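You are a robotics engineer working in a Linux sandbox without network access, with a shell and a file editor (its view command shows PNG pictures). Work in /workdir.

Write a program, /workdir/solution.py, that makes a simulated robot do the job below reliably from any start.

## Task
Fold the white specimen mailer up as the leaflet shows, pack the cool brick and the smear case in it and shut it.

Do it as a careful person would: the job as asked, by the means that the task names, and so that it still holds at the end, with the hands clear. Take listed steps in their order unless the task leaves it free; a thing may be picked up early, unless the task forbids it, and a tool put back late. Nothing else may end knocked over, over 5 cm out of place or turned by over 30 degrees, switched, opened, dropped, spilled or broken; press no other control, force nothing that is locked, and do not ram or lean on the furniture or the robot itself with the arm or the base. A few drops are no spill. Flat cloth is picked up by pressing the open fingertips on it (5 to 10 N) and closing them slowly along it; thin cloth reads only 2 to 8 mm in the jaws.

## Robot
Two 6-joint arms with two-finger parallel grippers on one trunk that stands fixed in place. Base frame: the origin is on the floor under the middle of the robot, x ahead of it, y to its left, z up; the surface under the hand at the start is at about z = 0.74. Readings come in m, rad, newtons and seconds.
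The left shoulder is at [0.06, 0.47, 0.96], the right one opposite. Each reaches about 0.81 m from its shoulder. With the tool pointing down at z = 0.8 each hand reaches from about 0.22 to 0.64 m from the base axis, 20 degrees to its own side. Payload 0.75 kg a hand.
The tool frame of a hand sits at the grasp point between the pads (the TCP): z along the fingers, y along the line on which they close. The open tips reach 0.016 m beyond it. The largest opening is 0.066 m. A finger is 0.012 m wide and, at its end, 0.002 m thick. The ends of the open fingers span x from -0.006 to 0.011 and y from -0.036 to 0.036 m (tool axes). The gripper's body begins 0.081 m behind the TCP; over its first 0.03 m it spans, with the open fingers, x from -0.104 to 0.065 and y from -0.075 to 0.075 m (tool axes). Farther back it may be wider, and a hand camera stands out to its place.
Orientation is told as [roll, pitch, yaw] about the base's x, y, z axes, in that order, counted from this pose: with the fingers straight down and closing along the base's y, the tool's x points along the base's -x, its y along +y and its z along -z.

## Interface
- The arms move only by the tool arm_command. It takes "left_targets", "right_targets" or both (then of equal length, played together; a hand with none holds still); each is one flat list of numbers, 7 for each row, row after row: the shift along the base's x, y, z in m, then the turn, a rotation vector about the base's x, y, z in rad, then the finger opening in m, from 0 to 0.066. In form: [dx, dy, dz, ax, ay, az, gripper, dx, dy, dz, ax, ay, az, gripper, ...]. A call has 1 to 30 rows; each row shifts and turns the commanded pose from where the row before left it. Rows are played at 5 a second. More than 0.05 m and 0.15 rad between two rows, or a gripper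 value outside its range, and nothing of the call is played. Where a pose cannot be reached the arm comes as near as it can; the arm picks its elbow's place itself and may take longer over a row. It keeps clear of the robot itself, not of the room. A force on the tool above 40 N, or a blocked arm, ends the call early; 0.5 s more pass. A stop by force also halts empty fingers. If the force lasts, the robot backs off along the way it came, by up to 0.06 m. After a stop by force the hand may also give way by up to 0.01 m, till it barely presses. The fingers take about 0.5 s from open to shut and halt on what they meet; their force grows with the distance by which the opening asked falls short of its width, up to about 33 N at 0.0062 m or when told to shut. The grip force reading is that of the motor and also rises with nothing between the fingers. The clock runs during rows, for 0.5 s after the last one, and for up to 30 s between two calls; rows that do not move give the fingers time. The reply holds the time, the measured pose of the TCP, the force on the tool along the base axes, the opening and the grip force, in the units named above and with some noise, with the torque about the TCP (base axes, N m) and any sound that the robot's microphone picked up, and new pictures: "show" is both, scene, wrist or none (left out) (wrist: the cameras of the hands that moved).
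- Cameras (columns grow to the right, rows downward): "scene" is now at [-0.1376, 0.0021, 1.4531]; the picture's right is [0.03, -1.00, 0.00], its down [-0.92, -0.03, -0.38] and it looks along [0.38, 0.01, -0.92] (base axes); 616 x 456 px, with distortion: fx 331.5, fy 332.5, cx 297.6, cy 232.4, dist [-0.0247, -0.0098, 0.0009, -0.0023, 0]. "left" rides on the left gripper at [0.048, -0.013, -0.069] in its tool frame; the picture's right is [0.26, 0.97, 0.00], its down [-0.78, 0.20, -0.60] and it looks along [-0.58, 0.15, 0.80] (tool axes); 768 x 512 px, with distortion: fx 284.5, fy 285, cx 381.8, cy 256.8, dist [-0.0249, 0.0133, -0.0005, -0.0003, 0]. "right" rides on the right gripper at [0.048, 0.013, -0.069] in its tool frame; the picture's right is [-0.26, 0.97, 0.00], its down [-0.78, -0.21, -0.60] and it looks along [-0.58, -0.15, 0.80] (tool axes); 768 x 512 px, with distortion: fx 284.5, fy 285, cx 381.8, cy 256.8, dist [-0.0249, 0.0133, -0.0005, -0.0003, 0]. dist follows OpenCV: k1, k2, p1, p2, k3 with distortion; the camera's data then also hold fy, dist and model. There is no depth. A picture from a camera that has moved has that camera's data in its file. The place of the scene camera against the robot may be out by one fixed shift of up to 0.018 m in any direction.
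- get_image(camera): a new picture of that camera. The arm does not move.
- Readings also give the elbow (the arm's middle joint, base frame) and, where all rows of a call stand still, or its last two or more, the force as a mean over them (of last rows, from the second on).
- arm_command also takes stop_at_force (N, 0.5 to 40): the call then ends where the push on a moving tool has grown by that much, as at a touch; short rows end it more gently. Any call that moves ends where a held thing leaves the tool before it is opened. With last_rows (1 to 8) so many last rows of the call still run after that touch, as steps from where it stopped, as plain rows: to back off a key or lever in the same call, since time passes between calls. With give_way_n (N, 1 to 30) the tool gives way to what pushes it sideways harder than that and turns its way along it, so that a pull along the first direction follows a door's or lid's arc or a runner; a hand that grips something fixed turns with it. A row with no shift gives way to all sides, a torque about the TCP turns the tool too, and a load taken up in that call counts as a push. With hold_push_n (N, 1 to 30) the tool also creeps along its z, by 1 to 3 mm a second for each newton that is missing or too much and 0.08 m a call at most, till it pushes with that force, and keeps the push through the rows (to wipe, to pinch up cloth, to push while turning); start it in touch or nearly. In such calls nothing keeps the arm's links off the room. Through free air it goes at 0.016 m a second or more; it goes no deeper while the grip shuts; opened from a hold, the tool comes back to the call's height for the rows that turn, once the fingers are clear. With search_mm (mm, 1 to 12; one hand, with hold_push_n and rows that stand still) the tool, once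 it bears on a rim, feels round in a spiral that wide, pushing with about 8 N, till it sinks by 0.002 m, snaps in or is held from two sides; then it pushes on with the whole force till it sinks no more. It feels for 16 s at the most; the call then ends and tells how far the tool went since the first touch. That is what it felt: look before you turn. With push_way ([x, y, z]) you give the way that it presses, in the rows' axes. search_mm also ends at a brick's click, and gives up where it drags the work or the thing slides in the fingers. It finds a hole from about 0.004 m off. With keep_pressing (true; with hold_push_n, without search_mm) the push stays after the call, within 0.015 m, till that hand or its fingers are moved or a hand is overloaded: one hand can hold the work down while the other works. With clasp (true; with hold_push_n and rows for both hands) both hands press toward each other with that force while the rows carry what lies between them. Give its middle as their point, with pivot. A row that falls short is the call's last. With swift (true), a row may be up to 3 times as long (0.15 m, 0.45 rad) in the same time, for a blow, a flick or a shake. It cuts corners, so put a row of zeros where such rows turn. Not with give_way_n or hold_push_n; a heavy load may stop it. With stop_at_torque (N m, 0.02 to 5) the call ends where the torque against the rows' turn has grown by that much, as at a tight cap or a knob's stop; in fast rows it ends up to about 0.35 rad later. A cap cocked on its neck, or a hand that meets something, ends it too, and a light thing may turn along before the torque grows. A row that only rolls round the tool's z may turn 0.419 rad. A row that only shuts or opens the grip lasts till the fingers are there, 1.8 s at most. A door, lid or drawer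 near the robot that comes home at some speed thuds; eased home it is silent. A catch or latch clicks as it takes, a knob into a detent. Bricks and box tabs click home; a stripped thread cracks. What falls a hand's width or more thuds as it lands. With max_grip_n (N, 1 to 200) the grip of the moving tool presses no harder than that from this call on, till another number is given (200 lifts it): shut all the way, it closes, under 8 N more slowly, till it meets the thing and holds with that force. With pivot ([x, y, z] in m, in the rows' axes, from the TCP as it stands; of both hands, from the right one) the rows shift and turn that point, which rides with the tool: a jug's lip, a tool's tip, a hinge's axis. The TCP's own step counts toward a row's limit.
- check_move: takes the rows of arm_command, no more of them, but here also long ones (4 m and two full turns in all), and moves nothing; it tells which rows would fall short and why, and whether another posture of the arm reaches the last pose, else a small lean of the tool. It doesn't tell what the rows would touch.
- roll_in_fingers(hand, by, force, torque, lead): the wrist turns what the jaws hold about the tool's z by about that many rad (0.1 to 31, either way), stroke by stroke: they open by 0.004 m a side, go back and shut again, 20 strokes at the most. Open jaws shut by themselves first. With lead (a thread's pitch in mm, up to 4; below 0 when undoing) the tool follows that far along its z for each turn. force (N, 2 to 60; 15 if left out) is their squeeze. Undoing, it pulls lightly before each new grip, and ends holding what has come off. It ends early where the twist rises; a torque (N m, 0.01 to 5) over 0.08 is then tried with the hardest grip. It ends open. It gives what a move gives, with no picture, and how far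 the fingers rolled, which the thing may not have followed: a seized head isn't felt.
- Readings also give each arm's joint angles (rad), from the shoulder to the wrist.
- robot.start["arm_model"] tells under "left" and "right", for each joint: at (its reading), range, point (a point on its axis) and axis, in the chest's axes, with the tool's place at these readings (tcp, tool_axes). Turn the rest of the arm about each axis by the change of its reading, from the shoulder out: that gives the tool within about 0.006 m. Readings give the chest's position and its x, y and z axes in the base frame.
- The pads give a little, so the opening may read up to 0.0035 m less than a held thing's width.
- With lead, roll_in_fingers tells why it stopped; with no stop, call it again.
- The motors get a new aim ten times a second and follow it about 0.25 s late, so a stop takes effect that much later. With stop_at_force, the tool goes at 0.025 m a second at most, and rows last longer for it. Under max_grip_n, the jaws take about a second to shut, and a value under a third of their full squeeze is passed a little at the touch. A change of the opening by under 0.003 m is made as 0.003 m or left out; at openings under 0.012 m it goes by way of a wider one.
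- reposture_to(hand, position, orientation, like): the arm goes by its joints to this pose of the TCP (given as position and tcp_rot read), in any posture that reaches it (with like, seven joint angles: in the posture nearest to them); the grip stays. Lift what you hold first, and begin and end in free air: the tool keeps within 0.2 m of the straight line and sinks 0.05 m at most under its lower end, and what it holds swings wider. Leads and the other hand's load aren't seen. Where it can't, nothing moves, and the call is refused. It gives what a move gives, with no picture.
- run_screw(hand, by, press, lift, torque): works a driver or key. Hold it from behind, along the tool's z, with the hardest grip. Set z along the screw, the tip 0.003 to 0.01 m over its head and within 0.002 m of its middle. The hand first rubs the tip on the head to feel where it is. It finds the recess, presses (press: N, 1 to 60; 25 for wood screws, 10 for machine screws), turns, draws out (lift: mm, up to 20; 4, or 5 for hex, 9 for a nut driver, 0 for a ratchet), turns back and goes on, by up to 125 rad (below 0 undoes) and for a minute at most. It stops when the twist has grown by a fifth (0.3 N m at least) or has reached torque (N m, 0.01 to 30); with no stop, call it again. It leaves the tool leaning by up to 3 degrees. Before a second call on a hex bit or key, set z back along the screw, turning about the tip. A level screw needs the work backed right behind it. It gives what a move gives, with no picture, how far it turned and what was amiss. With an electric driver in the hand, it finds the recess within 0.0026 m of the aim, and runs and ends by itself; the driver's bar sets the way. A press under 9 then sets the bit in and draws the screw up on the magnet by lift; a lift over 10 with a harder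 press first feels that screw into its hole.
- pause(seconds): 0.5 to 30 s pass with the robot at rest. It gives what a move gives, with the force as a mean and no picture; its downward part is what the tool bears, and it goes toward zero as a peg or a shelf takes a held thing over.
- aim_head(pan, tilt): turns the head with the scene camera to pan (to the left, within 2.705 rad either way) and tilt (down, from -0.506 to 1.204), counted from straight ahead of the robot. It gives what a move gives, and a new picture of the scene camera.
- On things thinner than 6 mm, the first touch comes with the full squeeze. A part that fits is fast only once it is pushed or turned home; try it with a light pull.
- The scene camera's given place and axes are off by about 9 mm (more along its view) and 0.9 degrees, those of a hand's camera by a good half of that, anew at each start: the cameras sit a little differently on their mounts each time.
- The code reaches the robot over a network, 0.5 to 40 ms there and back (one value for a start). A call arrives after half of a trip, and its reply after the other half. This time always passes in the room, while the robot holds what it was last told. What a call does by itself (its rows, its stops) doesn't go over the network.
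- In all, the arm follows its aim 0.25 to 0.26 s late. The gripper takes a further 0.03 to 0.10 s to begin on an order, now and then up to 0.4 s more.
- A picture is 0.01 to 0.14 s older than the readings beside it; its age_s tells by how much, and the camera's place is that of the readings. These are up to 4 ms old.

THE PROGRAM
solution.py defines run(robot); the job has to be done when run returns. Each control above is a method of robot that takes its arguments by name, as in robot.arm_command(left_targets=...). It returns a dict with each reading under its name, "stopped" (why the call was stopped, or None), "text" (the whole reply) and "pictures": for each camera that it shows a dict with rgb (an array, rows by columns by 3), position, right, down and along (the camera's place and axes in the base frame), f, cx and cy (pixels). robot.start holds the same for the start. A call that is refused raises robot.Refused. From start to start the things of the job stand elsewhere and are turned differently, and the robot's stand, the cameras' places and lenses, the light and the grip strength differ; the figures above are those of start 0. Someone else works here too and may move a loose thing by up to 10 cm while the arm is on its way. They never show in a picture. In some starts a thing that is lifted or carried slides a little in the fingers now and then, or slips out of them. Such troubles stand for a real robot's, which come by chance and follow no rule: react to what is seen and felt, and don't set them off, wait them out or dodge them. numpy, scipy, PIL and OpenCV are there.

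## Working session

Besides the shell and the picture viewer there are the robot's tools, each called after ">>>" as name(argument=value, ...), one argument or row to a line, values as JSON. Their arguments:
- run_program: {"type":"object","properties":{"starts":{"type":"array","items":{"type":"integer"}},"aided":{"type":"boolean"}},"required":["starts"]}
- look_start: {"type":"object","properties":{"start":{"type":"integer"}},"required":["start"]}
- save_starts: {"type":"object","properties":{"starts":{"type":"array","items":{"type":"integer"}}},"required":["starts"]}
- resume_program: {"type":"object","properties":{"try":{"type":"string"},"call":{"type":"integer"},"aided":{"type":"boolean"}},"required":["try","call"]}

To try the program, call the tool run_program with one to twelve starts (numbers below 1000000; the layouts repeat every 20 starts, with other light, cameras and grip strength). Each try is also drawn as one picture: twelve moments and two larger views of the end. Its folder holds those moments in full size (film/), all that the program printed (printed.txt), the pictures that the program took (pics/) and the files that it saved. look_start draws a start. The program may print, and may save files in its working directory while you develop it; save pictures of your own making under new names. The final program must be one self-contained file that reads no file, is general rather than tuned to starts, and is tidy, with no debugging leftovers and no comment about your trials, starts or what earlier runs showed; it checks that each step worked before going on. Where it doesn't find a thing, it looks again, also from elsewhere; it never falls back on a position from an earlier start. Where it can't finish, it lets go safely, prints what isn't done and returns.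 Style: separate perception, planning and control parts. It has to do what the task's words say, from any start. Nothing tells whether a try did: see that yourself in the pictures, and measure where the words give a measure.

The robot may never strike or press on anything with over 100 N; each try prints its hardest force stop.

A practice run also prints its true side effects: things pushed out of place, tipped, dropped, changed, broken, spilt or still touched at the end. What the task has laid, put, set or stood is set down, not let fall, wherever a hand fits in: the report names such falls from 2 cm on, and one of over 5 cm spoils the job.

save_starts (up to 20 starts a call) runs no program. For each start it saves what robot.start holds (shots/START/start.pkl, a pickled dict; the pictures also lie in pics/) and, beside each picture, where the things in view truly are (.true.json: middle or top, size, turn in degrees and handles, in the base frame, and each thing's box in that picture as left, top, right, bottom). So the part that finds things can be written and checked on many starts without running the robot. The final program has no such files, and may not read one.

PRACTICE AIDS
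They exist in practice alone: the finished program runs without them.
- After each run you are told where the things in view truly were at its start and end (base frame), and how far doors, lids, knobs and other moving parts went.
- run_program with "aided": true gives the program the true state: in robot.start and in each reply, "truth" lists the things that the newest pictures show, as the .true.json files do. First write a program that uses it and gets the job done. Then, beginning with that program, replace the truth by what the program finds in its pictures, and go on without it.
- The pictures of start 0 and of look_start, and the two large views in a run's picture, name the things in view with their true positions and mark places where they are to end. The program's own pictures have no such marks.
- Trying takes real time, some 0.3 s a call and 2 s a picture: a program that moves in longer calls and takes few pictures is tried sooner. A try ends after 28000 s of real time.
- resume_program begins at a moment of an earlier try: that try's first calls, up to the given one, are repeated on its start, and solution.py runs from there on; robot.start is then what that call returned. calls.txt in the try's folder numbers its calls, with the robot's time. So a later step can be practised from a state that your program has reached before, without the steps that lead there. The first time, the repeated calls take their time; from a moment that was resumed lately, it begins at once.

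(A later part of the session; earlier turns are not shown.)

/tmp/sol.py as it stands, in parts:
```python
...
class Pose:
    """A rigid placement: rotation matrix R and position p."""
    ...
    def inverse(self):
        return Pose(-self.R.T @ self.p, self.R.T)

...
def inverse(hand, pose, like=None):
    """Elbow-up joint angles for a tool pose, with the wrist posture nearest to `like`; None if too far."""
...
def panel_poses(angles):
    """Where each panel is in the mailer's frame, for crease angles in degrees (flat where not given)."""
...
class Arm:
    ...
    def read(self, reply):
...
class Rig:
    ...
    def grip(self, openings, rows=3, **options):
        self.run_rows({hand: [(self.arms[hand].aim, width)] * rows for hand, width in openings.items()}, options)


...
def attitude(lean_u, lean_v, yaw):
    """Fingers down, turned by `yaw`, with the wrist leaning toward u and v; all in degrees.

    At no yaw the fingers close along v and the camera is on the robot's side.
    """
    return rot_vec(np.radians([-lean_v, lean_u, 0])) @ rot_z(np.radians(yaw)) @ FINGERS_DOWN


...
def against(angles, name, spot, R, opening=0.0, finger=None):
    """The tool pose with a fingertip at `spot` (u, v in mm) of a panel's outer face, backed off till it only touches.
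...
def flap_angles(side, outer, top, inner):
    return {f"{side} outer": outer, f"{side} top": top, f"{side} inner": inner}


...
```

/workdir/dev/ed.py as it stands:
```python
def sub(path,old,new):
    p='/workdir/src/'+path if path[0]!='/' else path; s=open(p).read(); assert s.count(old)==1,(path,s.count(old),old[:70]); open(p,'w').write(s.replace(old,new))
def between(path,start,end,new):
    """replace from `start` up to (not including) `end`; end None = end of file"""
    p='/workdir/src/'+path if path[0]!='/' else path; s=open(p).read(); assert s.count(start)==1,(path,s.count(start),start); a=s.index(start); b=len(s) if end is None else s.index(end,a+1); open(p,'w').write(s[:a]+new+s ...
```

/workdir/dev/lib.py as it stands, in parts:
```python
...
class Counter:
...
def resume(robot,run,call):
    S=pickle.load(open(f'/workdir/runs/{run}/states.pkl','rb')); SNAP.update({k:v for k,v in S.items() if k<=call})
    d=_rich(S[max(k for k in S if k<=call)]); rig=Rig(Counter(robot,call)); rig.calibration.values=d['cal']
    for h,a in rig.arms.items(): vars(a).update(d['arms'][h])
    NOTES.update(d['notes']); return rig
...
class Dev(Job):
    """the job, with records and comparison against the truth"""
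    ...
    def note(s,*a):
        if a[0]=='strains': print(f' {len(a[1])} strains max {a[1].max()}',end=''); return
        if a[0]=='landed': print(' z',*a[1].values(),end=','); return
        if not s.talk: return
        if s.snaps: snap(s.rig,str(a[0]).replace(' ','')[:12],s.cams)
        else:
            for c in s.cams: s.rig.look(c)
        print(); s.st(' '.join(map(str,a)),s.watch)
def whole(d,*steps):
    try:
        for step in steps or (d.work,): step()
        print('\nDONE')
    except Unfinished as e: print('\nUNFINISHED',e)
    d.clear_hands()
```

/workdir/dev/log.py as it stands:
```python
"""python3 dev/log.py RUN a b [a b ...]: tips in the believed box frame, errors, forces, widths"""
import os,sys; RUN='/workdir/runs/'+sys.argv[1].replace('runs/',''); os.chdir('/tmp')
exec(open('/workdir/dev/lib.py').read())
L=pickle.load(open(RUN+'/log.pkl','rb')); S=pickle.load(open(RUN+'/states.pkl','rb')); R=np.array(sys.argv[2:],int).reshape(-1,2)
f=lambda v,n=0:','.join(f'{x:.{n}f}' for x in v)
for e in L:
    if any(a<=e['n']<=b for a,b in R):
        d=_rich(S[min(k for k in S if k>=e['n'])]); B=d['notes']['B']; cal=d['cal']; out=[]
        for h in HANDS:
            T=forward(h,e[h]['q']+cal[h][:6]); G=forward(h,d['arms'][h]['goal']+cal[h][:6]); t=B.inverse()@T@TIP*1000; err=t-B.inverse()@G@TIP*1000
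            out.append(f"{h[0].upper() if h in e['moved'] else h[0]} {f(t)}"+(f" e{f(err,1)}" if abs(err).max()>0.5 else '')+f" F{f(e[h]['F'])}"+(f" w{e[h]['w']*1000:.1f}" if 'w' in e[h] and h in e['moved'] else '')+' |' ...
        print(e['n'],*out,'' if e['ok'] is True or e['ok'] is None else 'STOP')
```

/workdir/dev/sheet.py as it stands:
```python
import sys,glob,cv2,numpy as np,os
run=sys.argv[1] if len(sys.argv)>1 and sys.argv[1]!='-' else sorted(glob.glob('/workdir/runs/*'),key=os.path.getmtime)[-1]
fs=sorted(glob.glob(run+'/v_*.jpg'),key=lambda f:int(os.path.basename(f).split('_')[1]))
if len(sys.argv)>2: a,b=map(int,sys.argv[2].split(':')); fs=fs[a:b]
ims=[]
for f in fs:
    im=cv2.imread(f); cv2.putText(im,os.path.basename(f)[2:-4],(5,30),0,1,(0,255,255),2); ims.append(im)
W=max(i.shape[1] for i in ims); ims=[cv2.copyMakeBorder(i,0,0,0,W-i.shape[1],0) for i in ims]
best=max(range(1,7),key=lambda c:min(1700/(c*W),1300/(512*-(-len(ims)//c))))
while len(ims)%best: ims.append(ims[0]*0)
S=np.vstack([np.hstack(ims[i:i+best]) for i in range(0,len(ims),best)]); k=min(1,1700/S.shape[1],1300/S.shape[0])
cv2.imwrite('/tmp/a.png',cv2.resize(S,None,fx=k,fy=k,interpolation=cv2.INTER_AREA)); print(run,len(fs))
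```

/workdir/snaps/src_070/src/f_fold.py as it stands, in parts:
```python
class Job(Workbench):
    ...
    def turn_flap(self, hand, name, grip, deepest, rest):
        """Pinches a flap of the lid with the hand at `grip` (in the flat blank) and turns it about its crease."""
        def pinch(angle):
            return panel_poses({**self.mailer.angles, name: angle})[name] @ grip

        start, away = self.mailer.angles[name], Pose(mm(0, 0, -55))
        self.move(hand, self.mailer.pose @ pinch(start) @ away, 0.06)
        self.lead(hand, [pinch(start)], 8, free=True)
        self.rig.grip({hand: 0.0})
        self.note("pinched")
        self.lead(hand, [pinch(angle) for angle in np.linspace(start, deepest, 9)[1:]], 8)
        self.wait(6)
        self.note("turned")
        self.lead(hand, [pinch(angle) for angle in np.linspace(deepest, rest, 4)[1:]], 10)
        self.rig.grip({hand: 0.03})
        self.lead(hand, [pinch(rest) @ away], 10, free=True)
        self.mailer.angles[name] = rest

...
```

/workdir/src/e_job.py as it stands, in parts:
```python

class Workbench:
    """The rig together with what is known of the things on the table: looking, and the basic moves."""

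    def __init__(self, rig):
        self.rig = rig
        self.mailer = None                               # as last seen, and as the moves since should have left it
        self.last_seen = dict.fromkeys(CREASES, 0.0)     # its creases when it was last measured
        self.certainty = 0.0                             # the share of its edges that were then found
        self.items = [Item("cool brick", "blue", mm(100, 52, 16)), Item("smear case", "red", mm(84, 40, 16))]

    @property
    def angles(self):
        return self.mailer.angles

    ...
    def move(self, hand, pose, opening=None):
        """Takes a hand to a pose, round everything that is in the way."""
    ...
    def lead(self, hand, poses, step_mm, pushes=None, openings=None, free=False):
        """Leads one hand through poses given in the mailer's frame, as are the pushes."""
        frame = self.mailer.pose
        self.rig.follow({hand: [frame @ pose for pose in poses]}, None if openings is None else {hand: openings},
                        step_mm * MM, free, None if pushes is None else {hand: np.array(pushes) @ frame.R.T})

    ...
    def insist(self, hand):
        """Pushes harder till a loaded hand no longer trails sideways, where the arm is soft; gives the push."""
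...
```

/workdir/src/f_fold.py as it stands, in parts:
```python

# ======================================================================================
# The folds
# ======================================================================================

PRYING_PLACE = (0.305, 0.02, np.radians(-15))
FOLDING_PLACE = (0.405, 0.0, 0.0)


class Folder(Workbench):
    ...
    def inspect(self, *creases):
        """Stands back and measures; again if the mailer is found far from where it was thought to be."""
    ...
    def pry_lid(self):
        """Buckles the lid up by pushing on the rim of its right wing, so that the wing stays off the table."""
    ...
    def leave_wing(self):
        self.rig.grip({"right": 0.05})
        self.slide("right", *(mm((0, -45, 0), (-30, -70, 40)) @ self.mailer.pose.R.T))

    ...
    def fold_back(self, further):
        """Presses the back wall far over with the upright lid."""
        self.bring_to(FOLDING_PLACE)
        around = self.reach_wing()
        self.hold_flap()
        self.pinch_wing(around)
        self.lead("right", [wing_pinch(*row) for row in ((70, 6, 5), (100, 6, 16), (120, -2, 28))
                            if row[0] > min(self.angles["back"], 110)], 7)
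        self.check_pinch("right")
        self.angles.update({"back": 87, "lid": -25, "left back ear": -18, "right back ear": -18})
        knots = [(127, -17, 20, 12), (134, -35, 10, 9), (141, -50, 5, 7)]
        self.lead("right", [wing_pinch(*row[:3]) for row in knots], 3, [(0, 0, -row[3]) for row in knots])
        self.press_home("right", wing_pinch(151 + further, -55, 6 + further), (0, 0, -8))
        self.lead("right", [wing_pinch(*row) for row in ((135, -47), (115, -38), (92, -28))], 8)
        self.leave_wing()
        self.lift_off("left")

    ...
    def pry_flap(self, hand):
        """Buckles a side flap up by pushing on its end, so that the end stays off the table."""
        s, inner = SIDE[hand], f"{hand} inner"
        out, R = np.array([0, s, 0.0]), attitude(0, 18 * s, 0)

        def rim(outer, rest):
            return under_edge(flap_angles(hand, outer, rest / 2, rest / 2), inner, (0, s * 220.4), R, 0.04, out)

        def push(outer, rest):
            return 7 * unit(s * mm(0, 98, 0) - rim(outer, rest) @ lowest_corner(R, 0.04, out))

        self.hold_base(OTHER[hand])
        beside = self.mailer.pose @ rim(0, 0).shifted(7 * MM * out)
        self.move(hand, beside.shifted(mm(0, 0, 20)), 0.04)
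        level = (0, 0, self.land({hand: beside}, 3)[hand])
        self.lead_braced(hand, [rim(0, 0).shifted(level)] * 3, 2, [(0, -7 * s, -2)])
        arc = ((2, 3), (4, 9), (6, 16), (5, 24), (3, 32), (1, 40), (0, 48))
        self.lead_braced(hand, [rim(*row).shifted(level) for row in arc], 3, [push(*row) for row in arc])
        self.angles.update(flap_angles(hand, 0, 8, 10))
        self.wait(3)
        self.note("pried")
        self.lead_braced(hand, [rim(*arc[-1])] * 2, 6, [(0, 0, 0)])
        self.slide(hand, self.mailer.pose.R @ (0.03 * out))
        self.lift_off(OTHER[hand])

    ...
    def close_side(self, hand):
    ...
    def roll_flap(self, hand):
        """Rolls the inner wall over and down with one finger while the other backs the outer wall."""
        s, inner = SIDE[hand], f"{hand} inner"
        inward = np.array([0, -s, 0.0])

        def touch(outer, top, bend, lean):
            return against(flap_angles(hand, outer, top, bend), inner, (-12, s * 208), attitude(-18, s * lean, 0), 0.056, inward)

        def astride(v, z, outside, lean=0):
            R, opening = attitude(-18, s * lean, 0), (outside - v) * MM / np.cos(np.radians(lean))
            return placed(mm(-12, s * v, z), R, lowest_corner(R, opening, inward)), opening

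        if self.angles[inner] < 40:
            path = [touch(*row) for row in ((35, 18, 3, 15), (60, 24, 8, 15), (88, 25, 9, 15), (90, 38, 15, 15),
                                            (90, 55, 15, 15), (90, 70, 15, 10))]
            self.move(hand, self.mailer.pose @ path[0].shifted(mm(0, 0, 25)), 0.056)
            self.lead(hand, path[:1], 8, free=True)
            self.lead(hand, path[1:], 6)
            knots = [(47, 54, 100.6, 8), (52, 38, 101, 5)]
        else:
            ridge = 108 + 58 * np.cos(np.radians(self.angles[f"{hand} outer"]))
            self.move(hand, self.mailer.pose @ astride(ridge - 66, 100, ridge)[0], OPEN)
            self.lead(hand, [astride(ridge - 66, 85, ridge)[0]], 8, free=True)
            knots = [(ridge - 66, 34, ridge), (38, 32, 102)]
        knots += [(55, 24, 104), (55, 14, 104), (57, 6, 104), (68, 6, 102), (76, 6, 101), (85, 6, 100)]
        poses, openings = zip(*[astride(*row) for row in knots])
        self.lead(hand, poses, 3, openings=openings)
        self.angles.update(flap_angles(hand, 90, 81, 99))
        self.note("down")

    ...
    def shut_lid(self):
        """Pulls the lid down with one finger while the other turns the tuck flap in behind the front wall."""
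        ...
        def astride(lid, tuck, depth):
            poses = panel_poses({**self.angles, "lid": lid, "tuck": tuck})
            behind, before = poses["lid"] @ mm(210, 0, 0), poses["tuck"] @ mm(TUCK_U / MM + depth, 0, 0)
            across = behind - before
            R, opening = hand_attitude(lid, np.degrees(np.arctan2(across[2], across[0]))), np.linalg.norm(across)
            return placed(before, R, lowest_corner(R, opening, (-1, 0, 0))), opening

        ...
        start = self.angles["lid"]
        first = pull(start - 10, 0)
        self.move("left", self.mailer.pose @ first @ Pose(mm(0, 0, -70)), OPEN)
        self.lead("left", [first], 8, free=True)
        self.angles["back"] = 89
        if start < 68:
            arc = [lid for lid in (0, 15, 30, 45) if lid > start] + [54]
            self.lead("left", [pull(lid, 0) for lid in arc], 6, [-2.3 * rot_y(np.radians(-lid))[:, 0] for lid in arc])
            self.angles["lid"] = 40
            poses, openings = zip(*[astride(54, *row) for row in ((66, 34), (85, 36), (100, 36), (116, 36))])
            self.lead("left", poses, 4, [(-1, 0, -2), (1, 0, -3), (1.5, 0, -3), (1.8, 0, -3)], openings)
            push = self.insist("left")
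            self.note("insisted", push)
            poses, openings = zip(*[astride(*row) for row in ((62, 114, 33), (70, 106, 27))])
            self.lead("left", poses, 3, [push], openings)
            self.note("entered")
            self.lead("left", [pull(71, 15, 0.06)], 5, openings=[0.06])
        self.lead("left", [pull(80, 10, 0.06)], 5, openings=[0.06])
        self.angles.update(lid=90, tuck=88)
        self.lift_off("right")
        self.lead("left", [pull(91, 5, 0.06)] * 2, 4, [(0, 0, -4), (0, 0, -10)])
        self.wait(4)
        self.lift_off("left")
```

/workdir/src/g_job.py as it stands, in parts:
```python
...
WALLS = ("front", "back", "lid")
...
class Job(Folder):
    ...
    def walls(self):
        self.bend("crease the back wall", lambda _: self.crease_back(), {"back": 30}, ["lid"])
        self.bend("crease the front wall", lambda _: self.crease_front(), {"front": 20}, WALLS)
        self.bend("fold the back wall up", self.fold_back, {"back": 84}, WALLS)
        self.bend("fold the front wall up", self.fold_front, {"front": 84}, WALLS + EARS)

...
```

```bash
cd /workdir && cat > /tmp/e.py <<'EOF'
exec(open('/workdir/dev/ed.py').read())
sub('f_fold.py','((135, -47), (115, -38), (92, -28))], 8)','((135, -47), (110, -38))], 8)')
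sub('f_fold.py','self.rig.grip({"right": 0.05})','self.rig.grip({"right": 0.062})')
sub('g_job.py','self.fold_back, {"back": 84}','self.fold_back, {"back": 82}')
between('f_fold.py','            knots = [(47, 54, 100.6, 8), (52, 38, 101, 5)]\n','        poses, openings = zip(*[astride(*row) for row in knots])','''        else:
            pose, opening = astride(50, 64, 101, 18)
            pose = panel_poses({outer: 90})[outer].inverse() @ pose
            walls = [panel_poses({outer: angle})[outer] for angle in np.linspace(min(self.angles[outer], 80) - 8, 90, 5)]
            self.move(hand, self.mailer.pose @ walls[0] @ pose @ Pose(mm(0, 0, -45)), opening)
            self.lead(hand, [walls[0] @ pose], 6)
            self.note("astride")
            self.lead(hand, [wall @ pose for wall in walls], 4, [0.6 * k * wall.R[:, 2] for k, wall in enumerate(walls)])
            self.note("upright")
        knots = [(47, 54, 100.6, 8), (52, 38, 101, 5), (55, 24, 104), (55, 14, 104), (57, 6, 104), (68, 6, 102),
                 (76, 6, 101), (85, 6, 100)]
''')
sub('f_fold.py','''        s, inner = SIDE[hand], f"{hand} inner"
        inward = np.array([0, -s, 0.0])

        def touch(outer, top, bend, lean):
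            return against(flap_angles(hand, outer, top, bend), inner, (-12, s * 208), attitude(-18, s * lean, 0), 0.056, inward)
''','''        s, outer, inner = SIDE[hand], f"{hand} outer", f"{hand} inner"
        inward = np.array([0, -s, 0.0])

        def touch(*row):
            R = attitude(-18, s * row[3], 0)
            return against(flap_angles(hand, *row[:3]), inner, (-12, s * 208), R, 0.056, inward)
''')
sub('f_fold.py','''            self.angles["lid"] = 40
''','''            self.angles["lid"] = 40
            self.note("pulled")
''')
sub('f_fold.py','''            push = self.insist("left")
''','''            self.note("turned")
            push = self.insist("left")
''')
sub('f_fold.py','''        self.angles.update(lid=90, tuck=88)
''','''        self.note("low")
        self.angles.update(lid=90, tuck=88)
''')
sub('e_job.py','''

class Workbench:''','''

# ======================================================================================
# Basic skills
# ======================================================================================

class Workbench:''')
EOF
python3 /tmp/e.py; cat >> dev/lib.py <<'EOF'
def dispatch(robot,table):
    """picks the (run, call) whose time matches the resumed moment"""
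    def when(run,call):
        for l in open(f'/workdir/runs/{run}/calls.txt'):
            w=l.split()
            if w and w[0]==str(call): return float(w[1])
        return 1e9
    t=robot.start['time_s']
    if t<1: return whole(Dev(Rig(Counter(robot))))
    key=min(table,key=lambda k:abs(when(*k)-t)); print('resumed',key)
    table[key](Dev(resume(robot,*key)))
def loud(d,watch,*cams):
    d.talk=True; d.snaps=True; d.watch=watch; d.cams=cams or ('scene',)
EOF
cat > solution.py <<'EOF'
exec(open('/workdir/dev/lib.py').read())
def lid(d):
    loud(d,'left','scene','right'); d.note('start'); d.shut_lid(); d.note('end'); d.inspect(*WALLS,'tuck')
def roll(d):
    loud(d,'right','scene','left'); d.note('start'); d.close_side('right'); d.note('end'); d.inspect(*WALLS,'right outer','right inner')
def pry(d):
    loud(d,'right','scene','right'); d.note('start'); d.pry_lid(); d.note('end')
def run(robot):
    dispatch(robot,{('071_start3',629):lid,('071_start16',447):roll,('071_start16',91):pry})
EOF
python3 dev/dry.py 2>&1 | grep -E "hand|platform|leaflet|table|margin|pitch|reach |dry|Error|line|UNF|DONE" | head; sed -n 1,12p dev/dry.py | cut -c1-200; tail -5 dev/dry.py | cut -c1-250
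```

```text
  ! hold:193 land:171 left platform 5
  ! hold:193 land:173 left platform 4
  ! crease_front:153 lift_off:206 left platform 4
  ! close_side:321 roll_flap:359 right hand -0 body/RI=-10
  ! close_side:321 roll_flap:359 left hand -0 body/LI=-10
  ! <lambda>:82 shut_lid:502 left platform 7
DONE
dry ok 321 calls 12.2 s
"""dry run of solution.py on a kinematic stand-in: python3 dev/dry.py"""
import os,sys,time; os.makedirs('/tmp/dry',exist_ok=True); os.chdir('/tmp/dry')
G={'__name__':'dry'}; exec(compile(open(sys.argv[1] if len(sys.argv)>1 else '/workdir/solution.py').read(),'solution.py','exec'),G); globals().update({k:v for k,v in G.items() if k!='__name__'})
class Mock:
    class Refused(Exception): pass
    def __init__(s): s.pose={h:parked(h) for h in HANDS}; s.w={h:OPEN for h in HANDS}; s.q={h:None for h in HANDS}; s.t=0; s.start=s.reply()
    def reply(s,**k):
        r=dict(time_s=s.t,stopped=None,text='',truth=[],pictures={},**k)
        for h in HANDS:
            q=inverse(h,s.pose[h],s.q[h]); s.q[h]=q
            r.update({h+'_position':s.pose[h].p,h+'_tcp_rot':Rotation.from_matrix(s.pose[h].R@FINGERS_DOWN).as_euler('xyz'),h+'_joint angles':np.insert(q,2,0),h+'_width':max(s.w[h],0.002),h+'_contact_
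        return r
        for p in poses[::max(1,len(poses)//6)]+poses[-1:]:
            q=inverse(hand,p,q); print("    ",p.p.round(3),q)
        raise
Rig.solve_path=sp
t=time.time(); G['run'](m); print('dry ok',m.t,'calls',round(time.time()-t,1),'s')
```

>>> resume_program(
  try="071_start16",
  call=91,
  aided=true,
)

```text
start 16: the program ran to its end; ended at 204 s after 22 calls; force stops 0; side effects: post box is still touched; picture: runs/072_start16/film.png
truly, at the start (base frame, m): white specimen mailer middle [0.357, -0.165, 0.741], turned -99.0 degrees; cool brick middle [0.434, 0.214, 0.748], turned -1.0 degrees; white specimen mailer inside top [0.361, -0.166, 0.743], turned -99.0 degrees; smear case middle [0.419, -0.454, 0.748], turned 26.0 degrees; white specimen mailer left inner wall middle [0.386, 0.024, 0.741], turned to 0.0 degrees (shut 90.0, open 0.0); white specimen mailer left wall top middle [0.381, -0.007, 0.741], turned to 0.0 degrees (shut 90.0, open 0.0); white specimen mailer left outer wall middle [0.376, -0.039, 0.741], turned to -0.0 degrees (shut 90.0, open 0.0); white specimen mailer left front ear middle [0.292, -0.034, 0.741], turned to -0.0 degrees (shut 90.0, open 0.0); white specimen mailer right inner wall middle [0.329, -0.355, 0.741], turned to 0.0 degrees (shut 90.0, open 0.0); white specimen mailer right wall top middle [0.333, -0.324, 0.741], turned to 0.0 degrees (shut 90.0, open 0.0); white specimen mailer right back ear middle [0.422, -0.297, 0.741], turned to 0.0 degrees (shut 90.0, open 0.0); white specimen mailer left back ear middle [0.458, -0.06, 0.741], turned to 0.0 degrees (shut 90.0, open 0.0); white specimen mailer right outer wall middle [0.338, -0.292, 0.741], turned to -0.0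 degrees (shut 90.0, open 0.0); white specimen mailer right lid wing middle [0.509, -0.298, 0.741], turned to 0.0 degrees (shut 90.0, open 0.0); white specimen mailer right front ear middle [0.256, -0.271, 0.741], turned to -0.0 degrees (shut 90.0, open 0.0); white specimen mailer front wall middle [0.273, -0.153, 0.741], turned to 0.0 degrees (shut 90.0, open 0.0)
truly, at the end (base frame, m): white specimen mailer middle [0.307, 0.023, 0.741], turned -107.0 degrees; cool brick middle [0.367, 0.439, 0.748], turned -61.0 degrees; white specimen mailer inside top [0.311, 0.022, 0.743], turned -107.0 degrees; smear case middle [0.419, -0.454, 0.748], turned 26.0 degrees; white specimen mailer front wall middle [0.225, 0.047, 0.742], turned to 0.0 degrees (shut 90.0, open 0.0); white specimen mailer right lid wing middle [0.44, -0.13, 0.748], turned to 0.1 degrees (shut 90.0, open 0.0); white specimen mailer back wall middle [0.389, -0.002, 0.744], turned to 4.1 degrees (shut 90.0, open 0.0); white specimen mailer left outer wall middle [0.343, 0.145, 0.742], turned to 0.1 degrees (shut 90.0, open 0.0); white specimen mailer left front ear middle [0.261, 0.161, 0.742], turned to 0.0 degrees (shut 90.0, open 0.0); white specimen mailer left back ear middle [0.422, 0.114, 0.743], turned to 0.0 degrees (shut 90.0, open 0.0); white specimen mailer left wall top middle [0.353, 0.176, 0.742], turned to 0.1 degrees (shut 90.0, open 0.0); white specimen mailer right back ear middle [0.354, -0.116, 0.743], turned to 0.1 degrees (shut 90.0, open 0.0); white specimen mailer right outer wall middle [0.271, -0.1, 0.742], turned to 0.0 degrees (shut 90.0, open 0.0); white specimen mailer lid middle [0.469, -0.025, 0.748], turned to -1.2 degrees (shut 90.0, open 0.0); white specimen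 mailer tuck flap middle [0.546, -0.048, 0.752], turned to 0.0 degrees (shut 90.0, open 0.0); white specimen mailer left inner wall middle [0.362, 0.206, 0.742], turned to -0.0 degrees (shut 90.0, open 0.0)
truly, parts that move: white specimen mailer left inner wall turns from 90 (shut) to 0 (open) degrees: 0 at the start, 0 to 0 on the way, -0 at the end; white specimen mailer left wall top turns from 90 (shut) to 0 (open) degrees: 0 at the start, 0 to 0.1 on the way, 0.1 at the end; white specimen mailer left outer wall turns from 90 (shut) to 0 (open) degrees: -0 at the start, -0 to 0.1 on the way, 0.1 at the end; white specimen mailer left front ear turns from 90 (shut) to 0 (open) degrees: -0 at the start, -0 to -0 on the way, 0 at the end; white specimen mailer right inner wall turns from 90 (shut) to 0 (open) degrees: 0 at the start, 0 to 0 on the way, -0 at the end; white specimen mailer right wall top turns from 90 (shut) to 0 (open) degrees: 0 at the start, 0 to 0.2 on the way, 0.2 at the end; white specimen mailer right back ear turns from 90 (shut) to 0 (open) degrees: 0 at the start, 0 to 0.1 on the way, 0.1 at the end; white specimen mailer left back ear turns from 90 (shut) to 0 (open) degrees: 0 at the start, 0 to 0 on the way, 0 at the end
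resumed ('071_start16', 91)

#93 start [ -64.3 -140.2  174.8] F[ 0.  5. -0.] w65.6  n12 [310, 20, 742] -106.0 
 z -0.6, z 1.1,
#106 pried [119.4 -92.1 123.2] F[ 3.  3. -2.] w65.6 back=4.1 lid=-1.2 n12 [307, 23, 741] -107.0 

#111 released [ 197.  -140.    65.6] F[ 5.  2. -1.] w65.6  n12 [307, 23, 741] -107.0 

#113 end [ 197.  -140.    65.6] F[ 5.  2. -1.] w65.6  n12 [307, 23, 741] -107.0
```

>>> resume_program(
  try="071_start16",
  call=447,
  aided=true,
)

```text
start 16: the program ran to its end; ended at 1185 s after 42 calls; force stops 1, the hardest at 40 N; side effects: none; picture: runs/073_start16/film.png
truly, at the start (base frame, m): white specimen mailer middle [0.357, -0.165, 0.741], turned -99.0 degrees; cool brick middle [0.434, 0.214, 0.748], turned -1.0 degrees; white specimen mailer inside top [0.361, -0.166, 0.743], turned -99.0 degrees; smear case middle [0.419, -0.454, 0.748], turned 26.0 degrees; white specimen mailer left inner wall middle [0.386, 0.024, 0.741], turned to 0.0 degrees (shut 90.0, open 0.0); white specimen mailer left wall top middle [0.381, -0.007, 0.741], turned to 0.0 degrees (shut 90.0, open 0.0); white specimen mailer left outer wall middle [0.376, -0.039, 0.741], turned to -0.0 degrees (shut 90.0, open 0.0); white specimen mailer left front ear middle [0.292, -0.034, 0.741], turned to -0.0 degrees (shut 90.0, open 0.0); white specimen mailer right inner wall middle [0.329, -0.355, 0.741], turned to 0.0 degrees (shut 90.0, open 0.0); white specimen mailer right wall top middle [0.333, -0.324, 0.741], turned to 0.0 degrees (shut 90.0, open 0.0); white specimen mailer right back ear middle [0.422, -0.297, 0.741], turned to 0.0 degrees (shut 90.0, open 0.0); white specimen mailer left back ear middle [0.458, -0.06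, 0.741], turned to 0.0 degrees (shut 90.0, open 0.0); white specimen mailer right outer wall middle [0.338, -0.292, 0.741], turned to -0.0 degrees (shut 90.0, open 0.0); white specimen mailer right lid wing middle [0.509, -0.298, 0.741], turned to 0.0 degrees (shut 90.0, open 0.0); white specimen mailer right front ear middle [0.256, -0.271, 0.741], turned to -0.0 degrees (shut 90.0, open 0.0); white specimen mailer front wall middle [0.273, -0.153, 0.741], turned to 0.0 degrees (shut 90.0, open 0.0)
truly, at the end (base frame, m): white specimen mailer middle [0.403, 0.001, 0.741], turned -91.0 degrees; cool brick middle [0.367, 0.439, 0.748], turned -61.0 degrees; white specimen mailer inside top [0.407, 0.0, 0.743], turned -91.0 degrees; smear case middle [0.419, -0.454, 0.748], turned 26.0 degrees; white specimen mailer right inner wall middle [0.401, -0.106, 0.801], turned to 74.0 degrees (shut 90.0, open 0.0); white specimen mailer right wall top middle [0.4, -0.133, 0.791], turned to 39.3 degrees (shut 90.0, open 0.0); white specimen mailer right front ear middle [0.366, -0.094, 0.772], turned to 89.1 degrees (shut 90.0, open 0.0); white specimen mailer left front ear middle [0.37, 0.096, 0.772], turned to 90.3 degrees (shut 90.0, open 0.0); white specimen mailer left lid wing middle [0.496, 0.107, 0.845], turned to -0.1 degrees (shut 90.0, open 0.0); white specimen mailer right outer wall middle [0.4, -0.116, 0.764], turned to 51.9 degrees (shut 90.0, open 0.0); white specimen mailer right lid wing middle [0.49, -0.11, 0.845], turned to 1.3 degrees (shut 90.0, open 0.0); white specimen mailer left back ear middle [0.437, 0.094, 0.77], turned to 92.1 degrees (shut 90.0, open 0.0); white specimen mailer right back ear middle [0.433, -0.095, 0.77], turned to 89.4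 degrees (shut 90.0, open 0.0); white specimen mailer left wall top middle [0.407, 0.16, 0.742], turned to -0.3 degrees (shut 90.0, open 0.0); white specimen mailer left outer wall middle [0.406, 0.128, 0.742], turned to 0.5 degrees (shut 90.0, open 0.0); white specimen mailer left inner wall middle [0.408, 0.192, 0.742], turned to 0.3 degrees (shut 90.0, open 0.0)
truly, parts that move: white specimen mailer left inner wall turns from 90 (shut) to 0 (open) degrees: 0 at the start, 0 to 2.1 on the way, 0.3 at the end; white specimen mailer left wall top turns from 90 (shut) to 0 (open) degrees: 0 at the start, -0.3 to 1.2 on the way, -0.3 at the end; white specimen mailer left outer wall turns from 90 (shut) to 0 (open) degrees: -0 at the start, -4.4 to 5.6 on the way, 0.5 at the end; white specimen mailer left front ear turns from 90 (shut) to 0 (open) degrees: -0 at the start, -27.3 to 152.1 on the way, 90.3 at the end; white specimen mailer right inner wall turns from 90 (shut) to 0 (open) degrees: 0 at the start, -0.1 to 129.5 on the way, 74 at the end; white specimen mailer right wall top turns from 90 (shut) to 0 (open) degrees: 0 at the start, 0 to 69.5 on the way, 39.3 at the end; white specimen mailer right back ear turns from 90 (shut) to 0 (open) degrees: 0 at the start, -71.5 to 157.1 on the way, 89.4 at the end; white specimen mailer left back ear turns from 90 (shut) to 0 (open) degrees: 0 at the start, -71.5 to 154.9 on the way, 92.1 at the end
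resumed ('071_start16', 447)

#449 start [ -60.5 -146.1  176. ] F[2. 3. 0.] w65.6 LBE=92.2 LFE=90.4 RBE=89.5 RFE=89.0 RI=65.4 RO=51.8 RT=40.2 RW=1.4 n12 [405, 4, 741] -93.0 
 z -0.1,
#457 astride [  -5.  -125.4   55.1] F[-2. -1.  2.] w53.7 back=90.1 front=83.0 n12 [405, 4, 741] -93.0 

#460 upright [ -6.6 -73.7  58. ] F[-4. -7.  1.] w54.1 lid=-33.9 RFE=90.0 RO=90.4 n12 [405, 4, 741] -93.0 

#463 down [-11.1 -86.5   4.8] F[ 6. 14. -9.] w33.7 RFE=89.2 RI=129.0 RO=88.9 RT=16.9 n12 [400, 1, 741] -95.0 
 <468 rslip> <470 rslip>
#484 end [ -3.9 -94.8  81.6] F[ 0.  1. -3.] w20.7 back=89.2 front=84.2 lid=-34.6 RI=74.0 RO=51.9 RT=39.4 n12 [404, 0, 741] -92.0 
 #489 399 2 -1° front=83 back=89 lid=-34 RO=49 RI=63 c0.85;
```

>>> resume_program(
  try="071_start3",
  call=629,
  aided=true,
)

```text
start 3: the program ran to its end; ended at 1572 s after 38 calls; force stops 0; side effects: none; picture: runs/074_start3/film.png
truly, at the start (base frame, m): white specimen mailer middle [0.325, -0.107, 0.741], turned -93.0 degrees; cool brick middle [0.267, 0.186, 0.748], turned -101.0 degrees; white specimen mailer inside top [0.329, -0.107, 0.743], turned -93.0 degrees; smear case middle [0.313, -0.568, 0.748], turned 140.0 degrees; white specimen mailer right inner wall middle [0.313, -0.299, 0.741], turned to 0.0 degrees (shut 90.0, open 0.0); white specimen mailer right wall top middle [0.315, -0.267, 0.741], turned to 0.0 degrees (shut 90.0, open 0.0); white specimen mailer left outer wall middle [0.333, 0.02, 0.741], turned to -0.0 degrees (shut 90.0, open 0.0); white specimen mailer left front ear middle [0.248, 0.017, 0.741], turned to -0.0 degrees (shut 90.0, open 0.0); white specimen mailer left wall top middle [0.335, 0.052, 0.741], turned to 0.0 degrees (shut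 90.0, open 0.0); white specimen mailer right outer wall middle [0.317, -0.235, 0.741], turned to -0.0 degrees (shut 90.0, open 0.0); white specimen mailer left inner wall middle [0.337, 0.084, 0.741], turned to 0.0 degrees (shut 90.0, open 0.0); white specimen mailer right back ear middle [0.402, -0.232, 0.741], turned to 0.0 degrees (shut 90.0, open 0.0); white specimen mailer left back ear middle [0.416, 0.007, 0.741], turned to 0.0 degrees (shut 90.0, open 0.0); white specimen mailer front wall middle [0.24, -0.102, 0.741], turned to 0.0 degrees (shut 90.0, open 0.0); white specimen mailer right front ear middle [0.234, -0.222, 0.741], turned to -0.0 degrees (shut 90.0, open 0.0); white specimen mailer right lid wing middle [0.489, -0.226, 0.741], turned to 0.0 degrees (shut 90.0, open 0.0)
truly, at the end (base frame, m): white specimen mailer middle [0.404, 0.007, 0.741], turned -93.0 degrees; cool brick middle [0.403, 0.002, 0.751], turned -92.0 degrees; white specimen mailer inside top [0.408, 0.007, 0.743], turned -93.0 degrees; smear case middle [0.404, 0.005, 0.768], turned -93.0 degrees; white specimen mailer left lid wing middle [0.407, 0.093, 0.819], turned to 92.9 degrees (shut 90.0, open 0.0); white specimen mailer right lid wing middle [0.398, -0.078, 0.819], turned to 92.7 degrees (shut 90.0, open 0.0); white specimen mailer tuck flap middle [0.35, 0.01, 0.862], turned to 56.3 degrees (shut 90.0, open 0.0); white specimen mailer left wall top middle [0.408, 0.102, 0.8], turned to 80.8 degrees (shut 90.0, open 0.0); white specimen mailer right wall top middle [0.399, -0.088, 0.8], turned to 88.8 degrees (shut 90.0, open 0.0); white specimen mailer left front ear middle [0.377, 0.104, 0.769], turned to 89.5 degrees (shut 90.0, open 0.0); white specimen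 mailer left outer wall middle [0.408, 0.106, 0.771], turned to 89.6 degrees (shut 90.0, open 0.0); white specimen mailer left inner wall middle [0.408, 0.099, 0.772], turned to 98.4 degrees (shut 90.0, open 0.0); white specimen mailer right outer wall middle [0.399, -0.091, 0.771], turned to 89.5 degrees (shut 90.0, open 0.0); white specimen mailer lid middle [0.416, 0.007, 0.834], turned to 49.6 degrees (shut 90.0, open 0.0); white specimen mailer front wall middle [0.347, 0.01, 0.77], turned to 90.7 degrees (shut 90.0, open 0.0); white specimen mailer back wall middle [0.459, 0.005, 0.771], turned to 91.0 degrees (shut 90.0, open 0.0)
truly, parts that move: white specimen mailer right inner wall turns from 90 (shut) to 0 (open) degrees: 0 at the start, -0.1 to 110.3 on the way, 90.5 at the end; white specimen mailer right wall top turns from 90 (shut) to 0 (open) degrees: 0 at the start, 0 to 88.8 on the way, 88.8 at the end; white specimen mailer left outer wall turns from 90 (shut) to 0 (open) degrees: -0 at the start, -4 to 90.5 on the way, 89.6 at the end; white specimen mailer left front ear turns from 90 (shut) to 0 (open) degrees: -0 at the start, -26.1 to 150.8 on the way, 89.5 at the end; white specimen mailer left wall top turns from 90 (shut) to 0 (open) degrees: 0 at the start, -0.3 to 81 on the way, 80.8 at the end; white specimen mailer right outer wall turns from 90 (shut) to 0 (open) degrees: -0 at the start, -0 to 90.5 on the way, 89.5 at the end; white specimen mailer left inner wall turns from 90 (shut) to 0 (open) degrees: 0 at the start, 0 to 109.9 on the way, 98.4 at the end; white specimen mailer right back ear turns from 90 (shut) to 0 (open) degrees: 0 at the start, -69.1 to 153.6 on the way, 89.5 at the end
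resumed ('071_start3', 629)

#631 start [-65.2 138.7 174.2] F[ 4. -3. -2.] w66.0 LBE=89.5 LFE=89.5 LI=98.4 LO=89.6 LT=80.8 LW=93.1 RBE=89.5 RFE=89.5 RI=99.8 RO=89.6 RT=79.3 RW=92.6 n12 [409, -3, 741] -89.0 
 z -0.9,
#641 pulled [-57.4  -5.8 118.6] F[0. 2. 2.] w66.0 back=91.3 front=89.6 lid=53.4 RI=90.6 RT=88.7 tuck=65.2 n12 [408, -3, 741] -89.0 

#644 turned [-36.5 -10.   98.3] F[-1. -2.  4.] w35.0 lid=57.2 tuck=108.4 n12 [408, -3, 741] -89.0 

#648 insisted [ 4.23  1.51 -3.  ] [-29.6  -2.5  95.6] F[-3. -2.  3.] w35.3 back=90.6 tuck=118.9 n13 [408, -3, 741] -89.0 
 <649 lslip>
#652 entered [-30.3  -1.   87. ] F[-3. -5. -1.] w28.2 lid=65.1 tuck=124.0 n13 [409, -4, 741] -90.0 

#656 low [-62.2  -0.1  80.8] F[-2.  5.  1.] w60.5 back=91.3 lid=73.1 tuck=70.6 n13 [410, -4, 741] -90.0 

#662 end [-63.5  -0.6  90.8] F[ 1. -1. -2.] w60.5 front=90.9 lid=69.0 tuck=56.0 n13 [408, -3, 741] -90.0 
 #667 403 14 -3° front=91 back=93 lid=47 tuck=59 c0.79;
```

```bash
cd /workdir; python3 dev/sheet.py runs/072_start16 && cp /tmp/a.png /tmp/a1.png; python3 dev/sheet.py runs/073_start16 && cp /tmp/a.png /tmp/a2.png; python3 dev/sheet.py runs/074_start3 && cp /tmp/a.png /tmp/a3.png
```

```text
runs/072_start16 4
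runs/073_start16 5
runs/074_start3 7
```

View /tmp/a3.png

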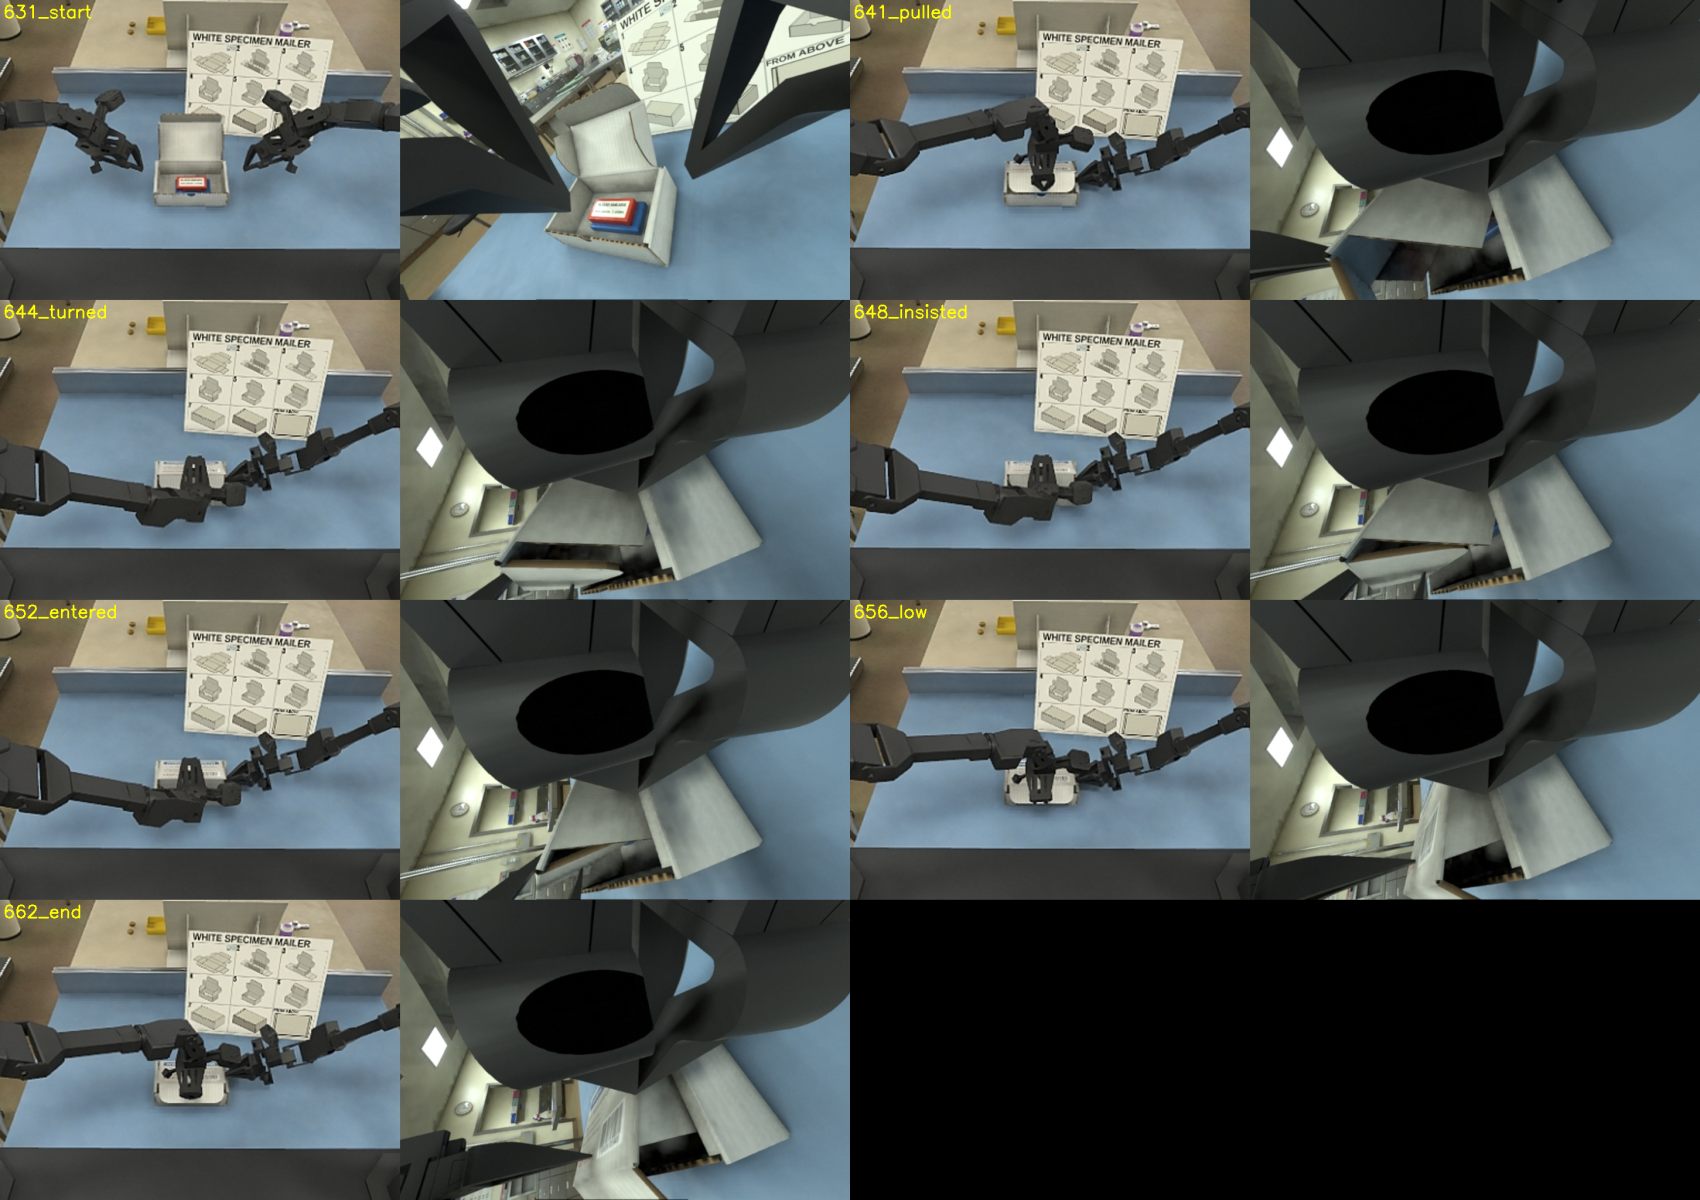

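View /tmp/a2.png

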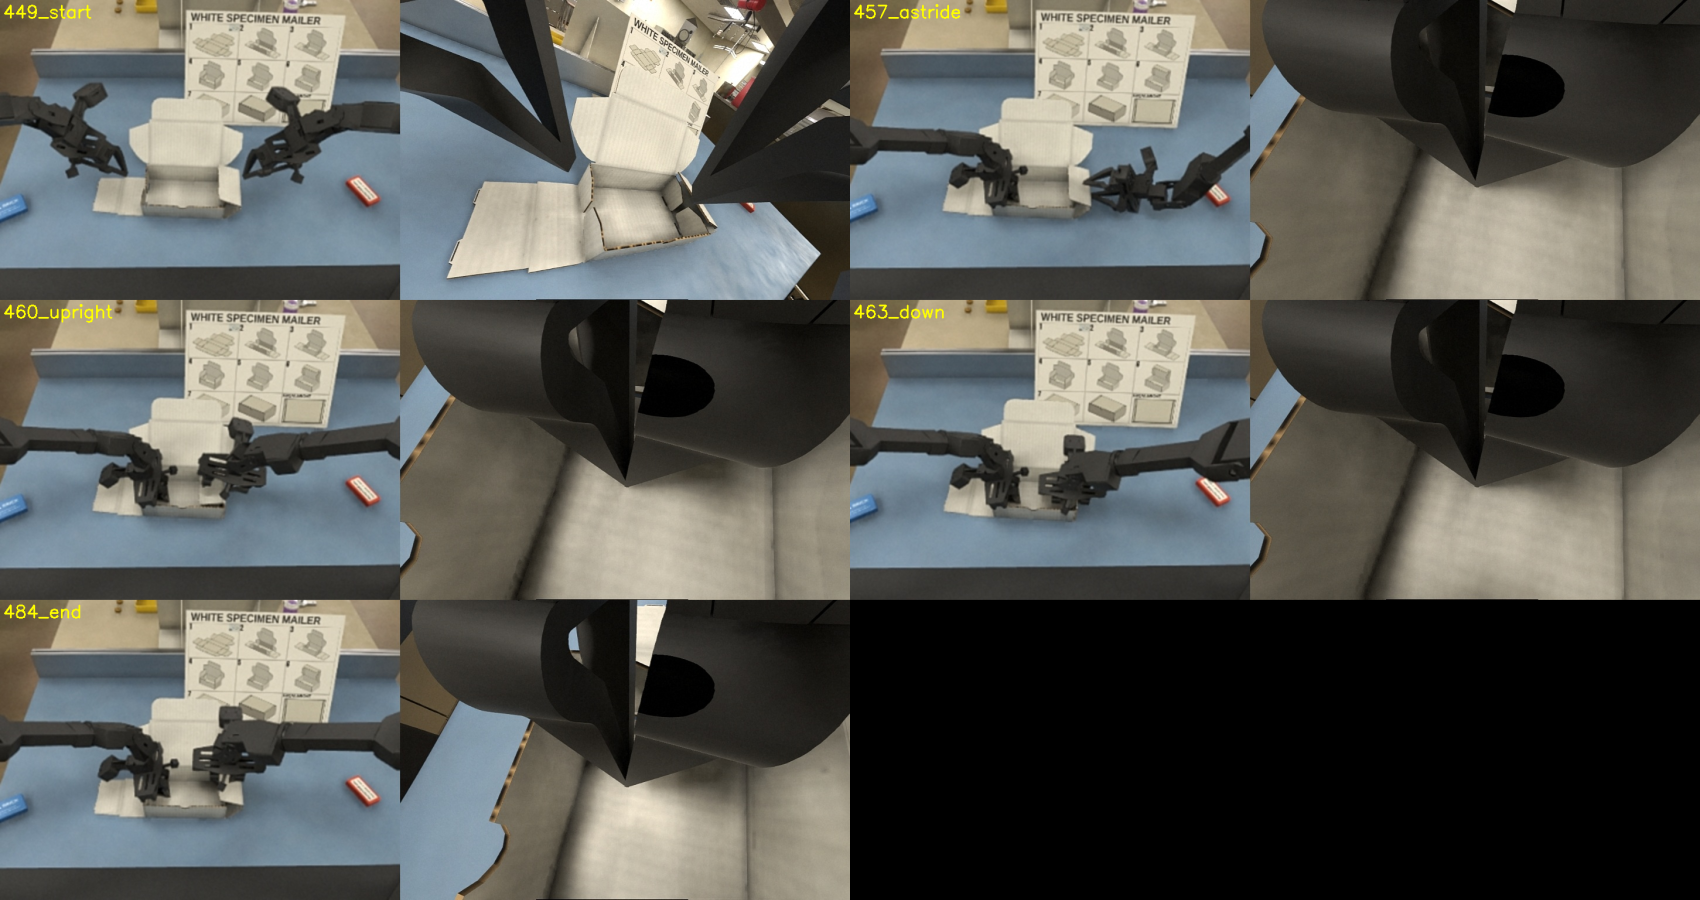

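```bash
cd /workdir && python3 dev/log.py 073_start16 458 481; python3 dev/log.py 072_start16 98 105; python3 dev/log.py 071_start16 122 130
```

```text
458 l -18,39,4 e-1.5,2.0,-0.2 F0,-1,20 | R -7,-74,58 e-1.1,2.0,0.4 F-4,-7,1 w54.1 | 
461 l -22,36,4 e-5.7,-0.8,-0.3 F-2,-3,18 | R -11,-86,5 e-4.3,6.0,-2.9 F6,14,-9 w33.7 | 
464 l -25,32,5 e-9.2,-5.1,0.7 F-2,-6,22 | R -17,-91,8 F7,18,-18 w33.3 | 
465 l -25,32,7 e-9.4,-4.9,2.1 F-3,-2,25 | R -17,-91,16 e-0.2,-0.1,7.8 F5,12,-15 w33.7 | 
466 l -25,32,8 e-8.9,-5.5,3.9 F-4,0,28 | R -17,-94,18 e-11.6,1.3,-2.6 F4,14,-9 w29.9 | 
467 l -26,31,9 e-9.6,-6.0,4.7 F-4,0,30 | R -18,-94,21 e-1.2,-0.5,2.7 F5,10,-17 w29.6 | 
468 l -25,35,5 e-8.5,-2.3,0.1 F-3,-1,22 | R -9,-97,33 e7.8,-3.0,14.7 F3,5,-9 w20.1 | STOP
469 L -25,35,4 e-8.6,-2.3,-0.3 F-0,-4,17 w0.0 | R -9,-97,33 e7.8,-2.9,14.7 F1,-2,1 w20.1 | 
470 l -23,36,5 e-7.0,-1.0,0.2 F-1,1,6 | R -3,-97,35 e-0.7,-0.2,-1.2 F1,0,-2 w14.6 | STOP
471 L -23,36,4 e-6.9,-1.3,-0.3 F-2,2,20 w0.0 | R -3,-97,37 F-2,-3,-1 w14.6 | 
472 l -22,37,4 e-5.9,-0.1,-0.4 F-4,3,20 | R 1,-98,37 e3.4,-1.1,0.2 F-0,-3,-0 w8.8 | 
473 l -22,37,4 e-5.8,-0.2,-0.5 F-4,4,20 | R 2,-98,22 e6.9,-3.3,1.2 F1,-3,18 w8.8 | 
474 l -22,37,4 e-5.8,-0.1,-0.5 F-3,4,22 | R 2,-98,22 e-0.4,0.1,-0.5 F-2,-4,0 w8.5 | 
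475 l -22,37,4 e-5.8,-0.2,-0.4 F-4,3,21 | R 2,-94,23 e-0.1,4.1,0.9 F-1,-0,-2 w19.7 | 
476 l -22,37,4 e-5.8,-0.1,-0.4 F-4,3,20 | R -3,-96,25 F5,4,-3 w16.0 | 
477 l -22,37,4 e-5.8,-0.1,-0.4 F-3,3,21 | R -3,-98,25 e0.3,-2.8,-0.0 F4,1,-0 w8.2 | 
478 l -22,37,4 e-5.5,0.0,-0.5 F-3,1,20 | R -3,-98,25 e2.4,-3.2,4.1 F-3,-7,23 w8.2 | 
479 l -22,37,4 e-5.7,-0.1,-0.5 F-4,3,24 | R -3,-98,25 F1,-0,-2 w8.2 | 
480 l -22,37,4 e-5.8,-0.1,-0.4 F-4,3,23 | R -4,-94,27 e-1.4,4.2,2.0 F-0,1,-2 w20.4 | 
481 l -22,37,4 e-5.8,0.0,-0.4 F-3,2,23 | R -4,-95,82 F1,2,-2 w20.7 | 
98 L -10,11,4 e-1.7,1.3,-0.6 F-1,2,16 w0.0 | r 188,-96,41 F-5,-3,1 | 
99 l -10,11,4 e-1.7,1.3,-0.6 F2,-3,13 | R 189,-95,18 F-2,-1,2 w65.6 | 
100 l -10,11,4 e-1.7,1.4,-0.6 F2,-2,13 | R 190,-96,11 e2.1,-0.2,1.1 F-2,-2,7 w65.3 | 
101 l -10,11,4 e-1.8,1.4,-0.6 F2,-2,15 | R 190,-96,11 e1.9,-0.2,0.0 F2,1,1 w65.6 | 
102 L -10,12,4 e-2.4,1.8,-0.6 F-1,-0,18 w0.0 | R 179,-95,12 e-3.2,-1.1,0.7 F12,-4,-1 w66.0 | 
103 L -11,13,4 e-3.4,2.7,-0.5 F0,-0,15 w0.0 | R 121,-92,120 e-8.4,1.9,-7.5 F4,2,-2 w65.6 | 
104 L -11,13,4 e-3.4,2.7,-0.5 F-0,0,16 w0.0 | R 119,-92,123 e-10.0,1.4,-4.0 F3,3,-2 w65.6 | 
122 L -9,11,4 e-0.7,1.3,-0.5 F-0,-0,15 | r 190,-95,41 e-0.6,0.5,0.0 F-4,-2,2 | 
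123 l -9,11,4 e-0.8,1.3,-0.5 F2,-1,15 | R 186,-98,12 F-3,-2,2 | 
124 l -9,11,4 e-0.7,1.3,-0.5 F1,0,15 | R 189,-94,12 e0.7,1.1,1.5 F-6,-6,6 | 
125 l -9,11,4 e-0.8,1.3,-0.5 F0,0,16 | R 189,-95,11 F1,1,-2 | 
126 L -10,12,5 e-2.0,2.3,-0.4 F-4,2,20 | R 180,-93,12 e-2.5,0.9,0.6 F10,-3,-2 | 
127 L -10,12,4 e-2.2,2.1,-0.6 F-1,3,22 | R 123,-88,124 e-6.7,5.4,-3.4 F4,4,-2 | 
128 L -10,12,4 e-2.2,2.1,-0.6 F-1,5,21 | R 120,-88,128 e-9.0,5.2,0.7 F4,4,-1 | 
130 L -10,12,4 e-2.1,2.1,-0.6 F-1,3,21 | R 174,-92,69 e1.6,1.7,2.4 F-4,-3,2 | 
```

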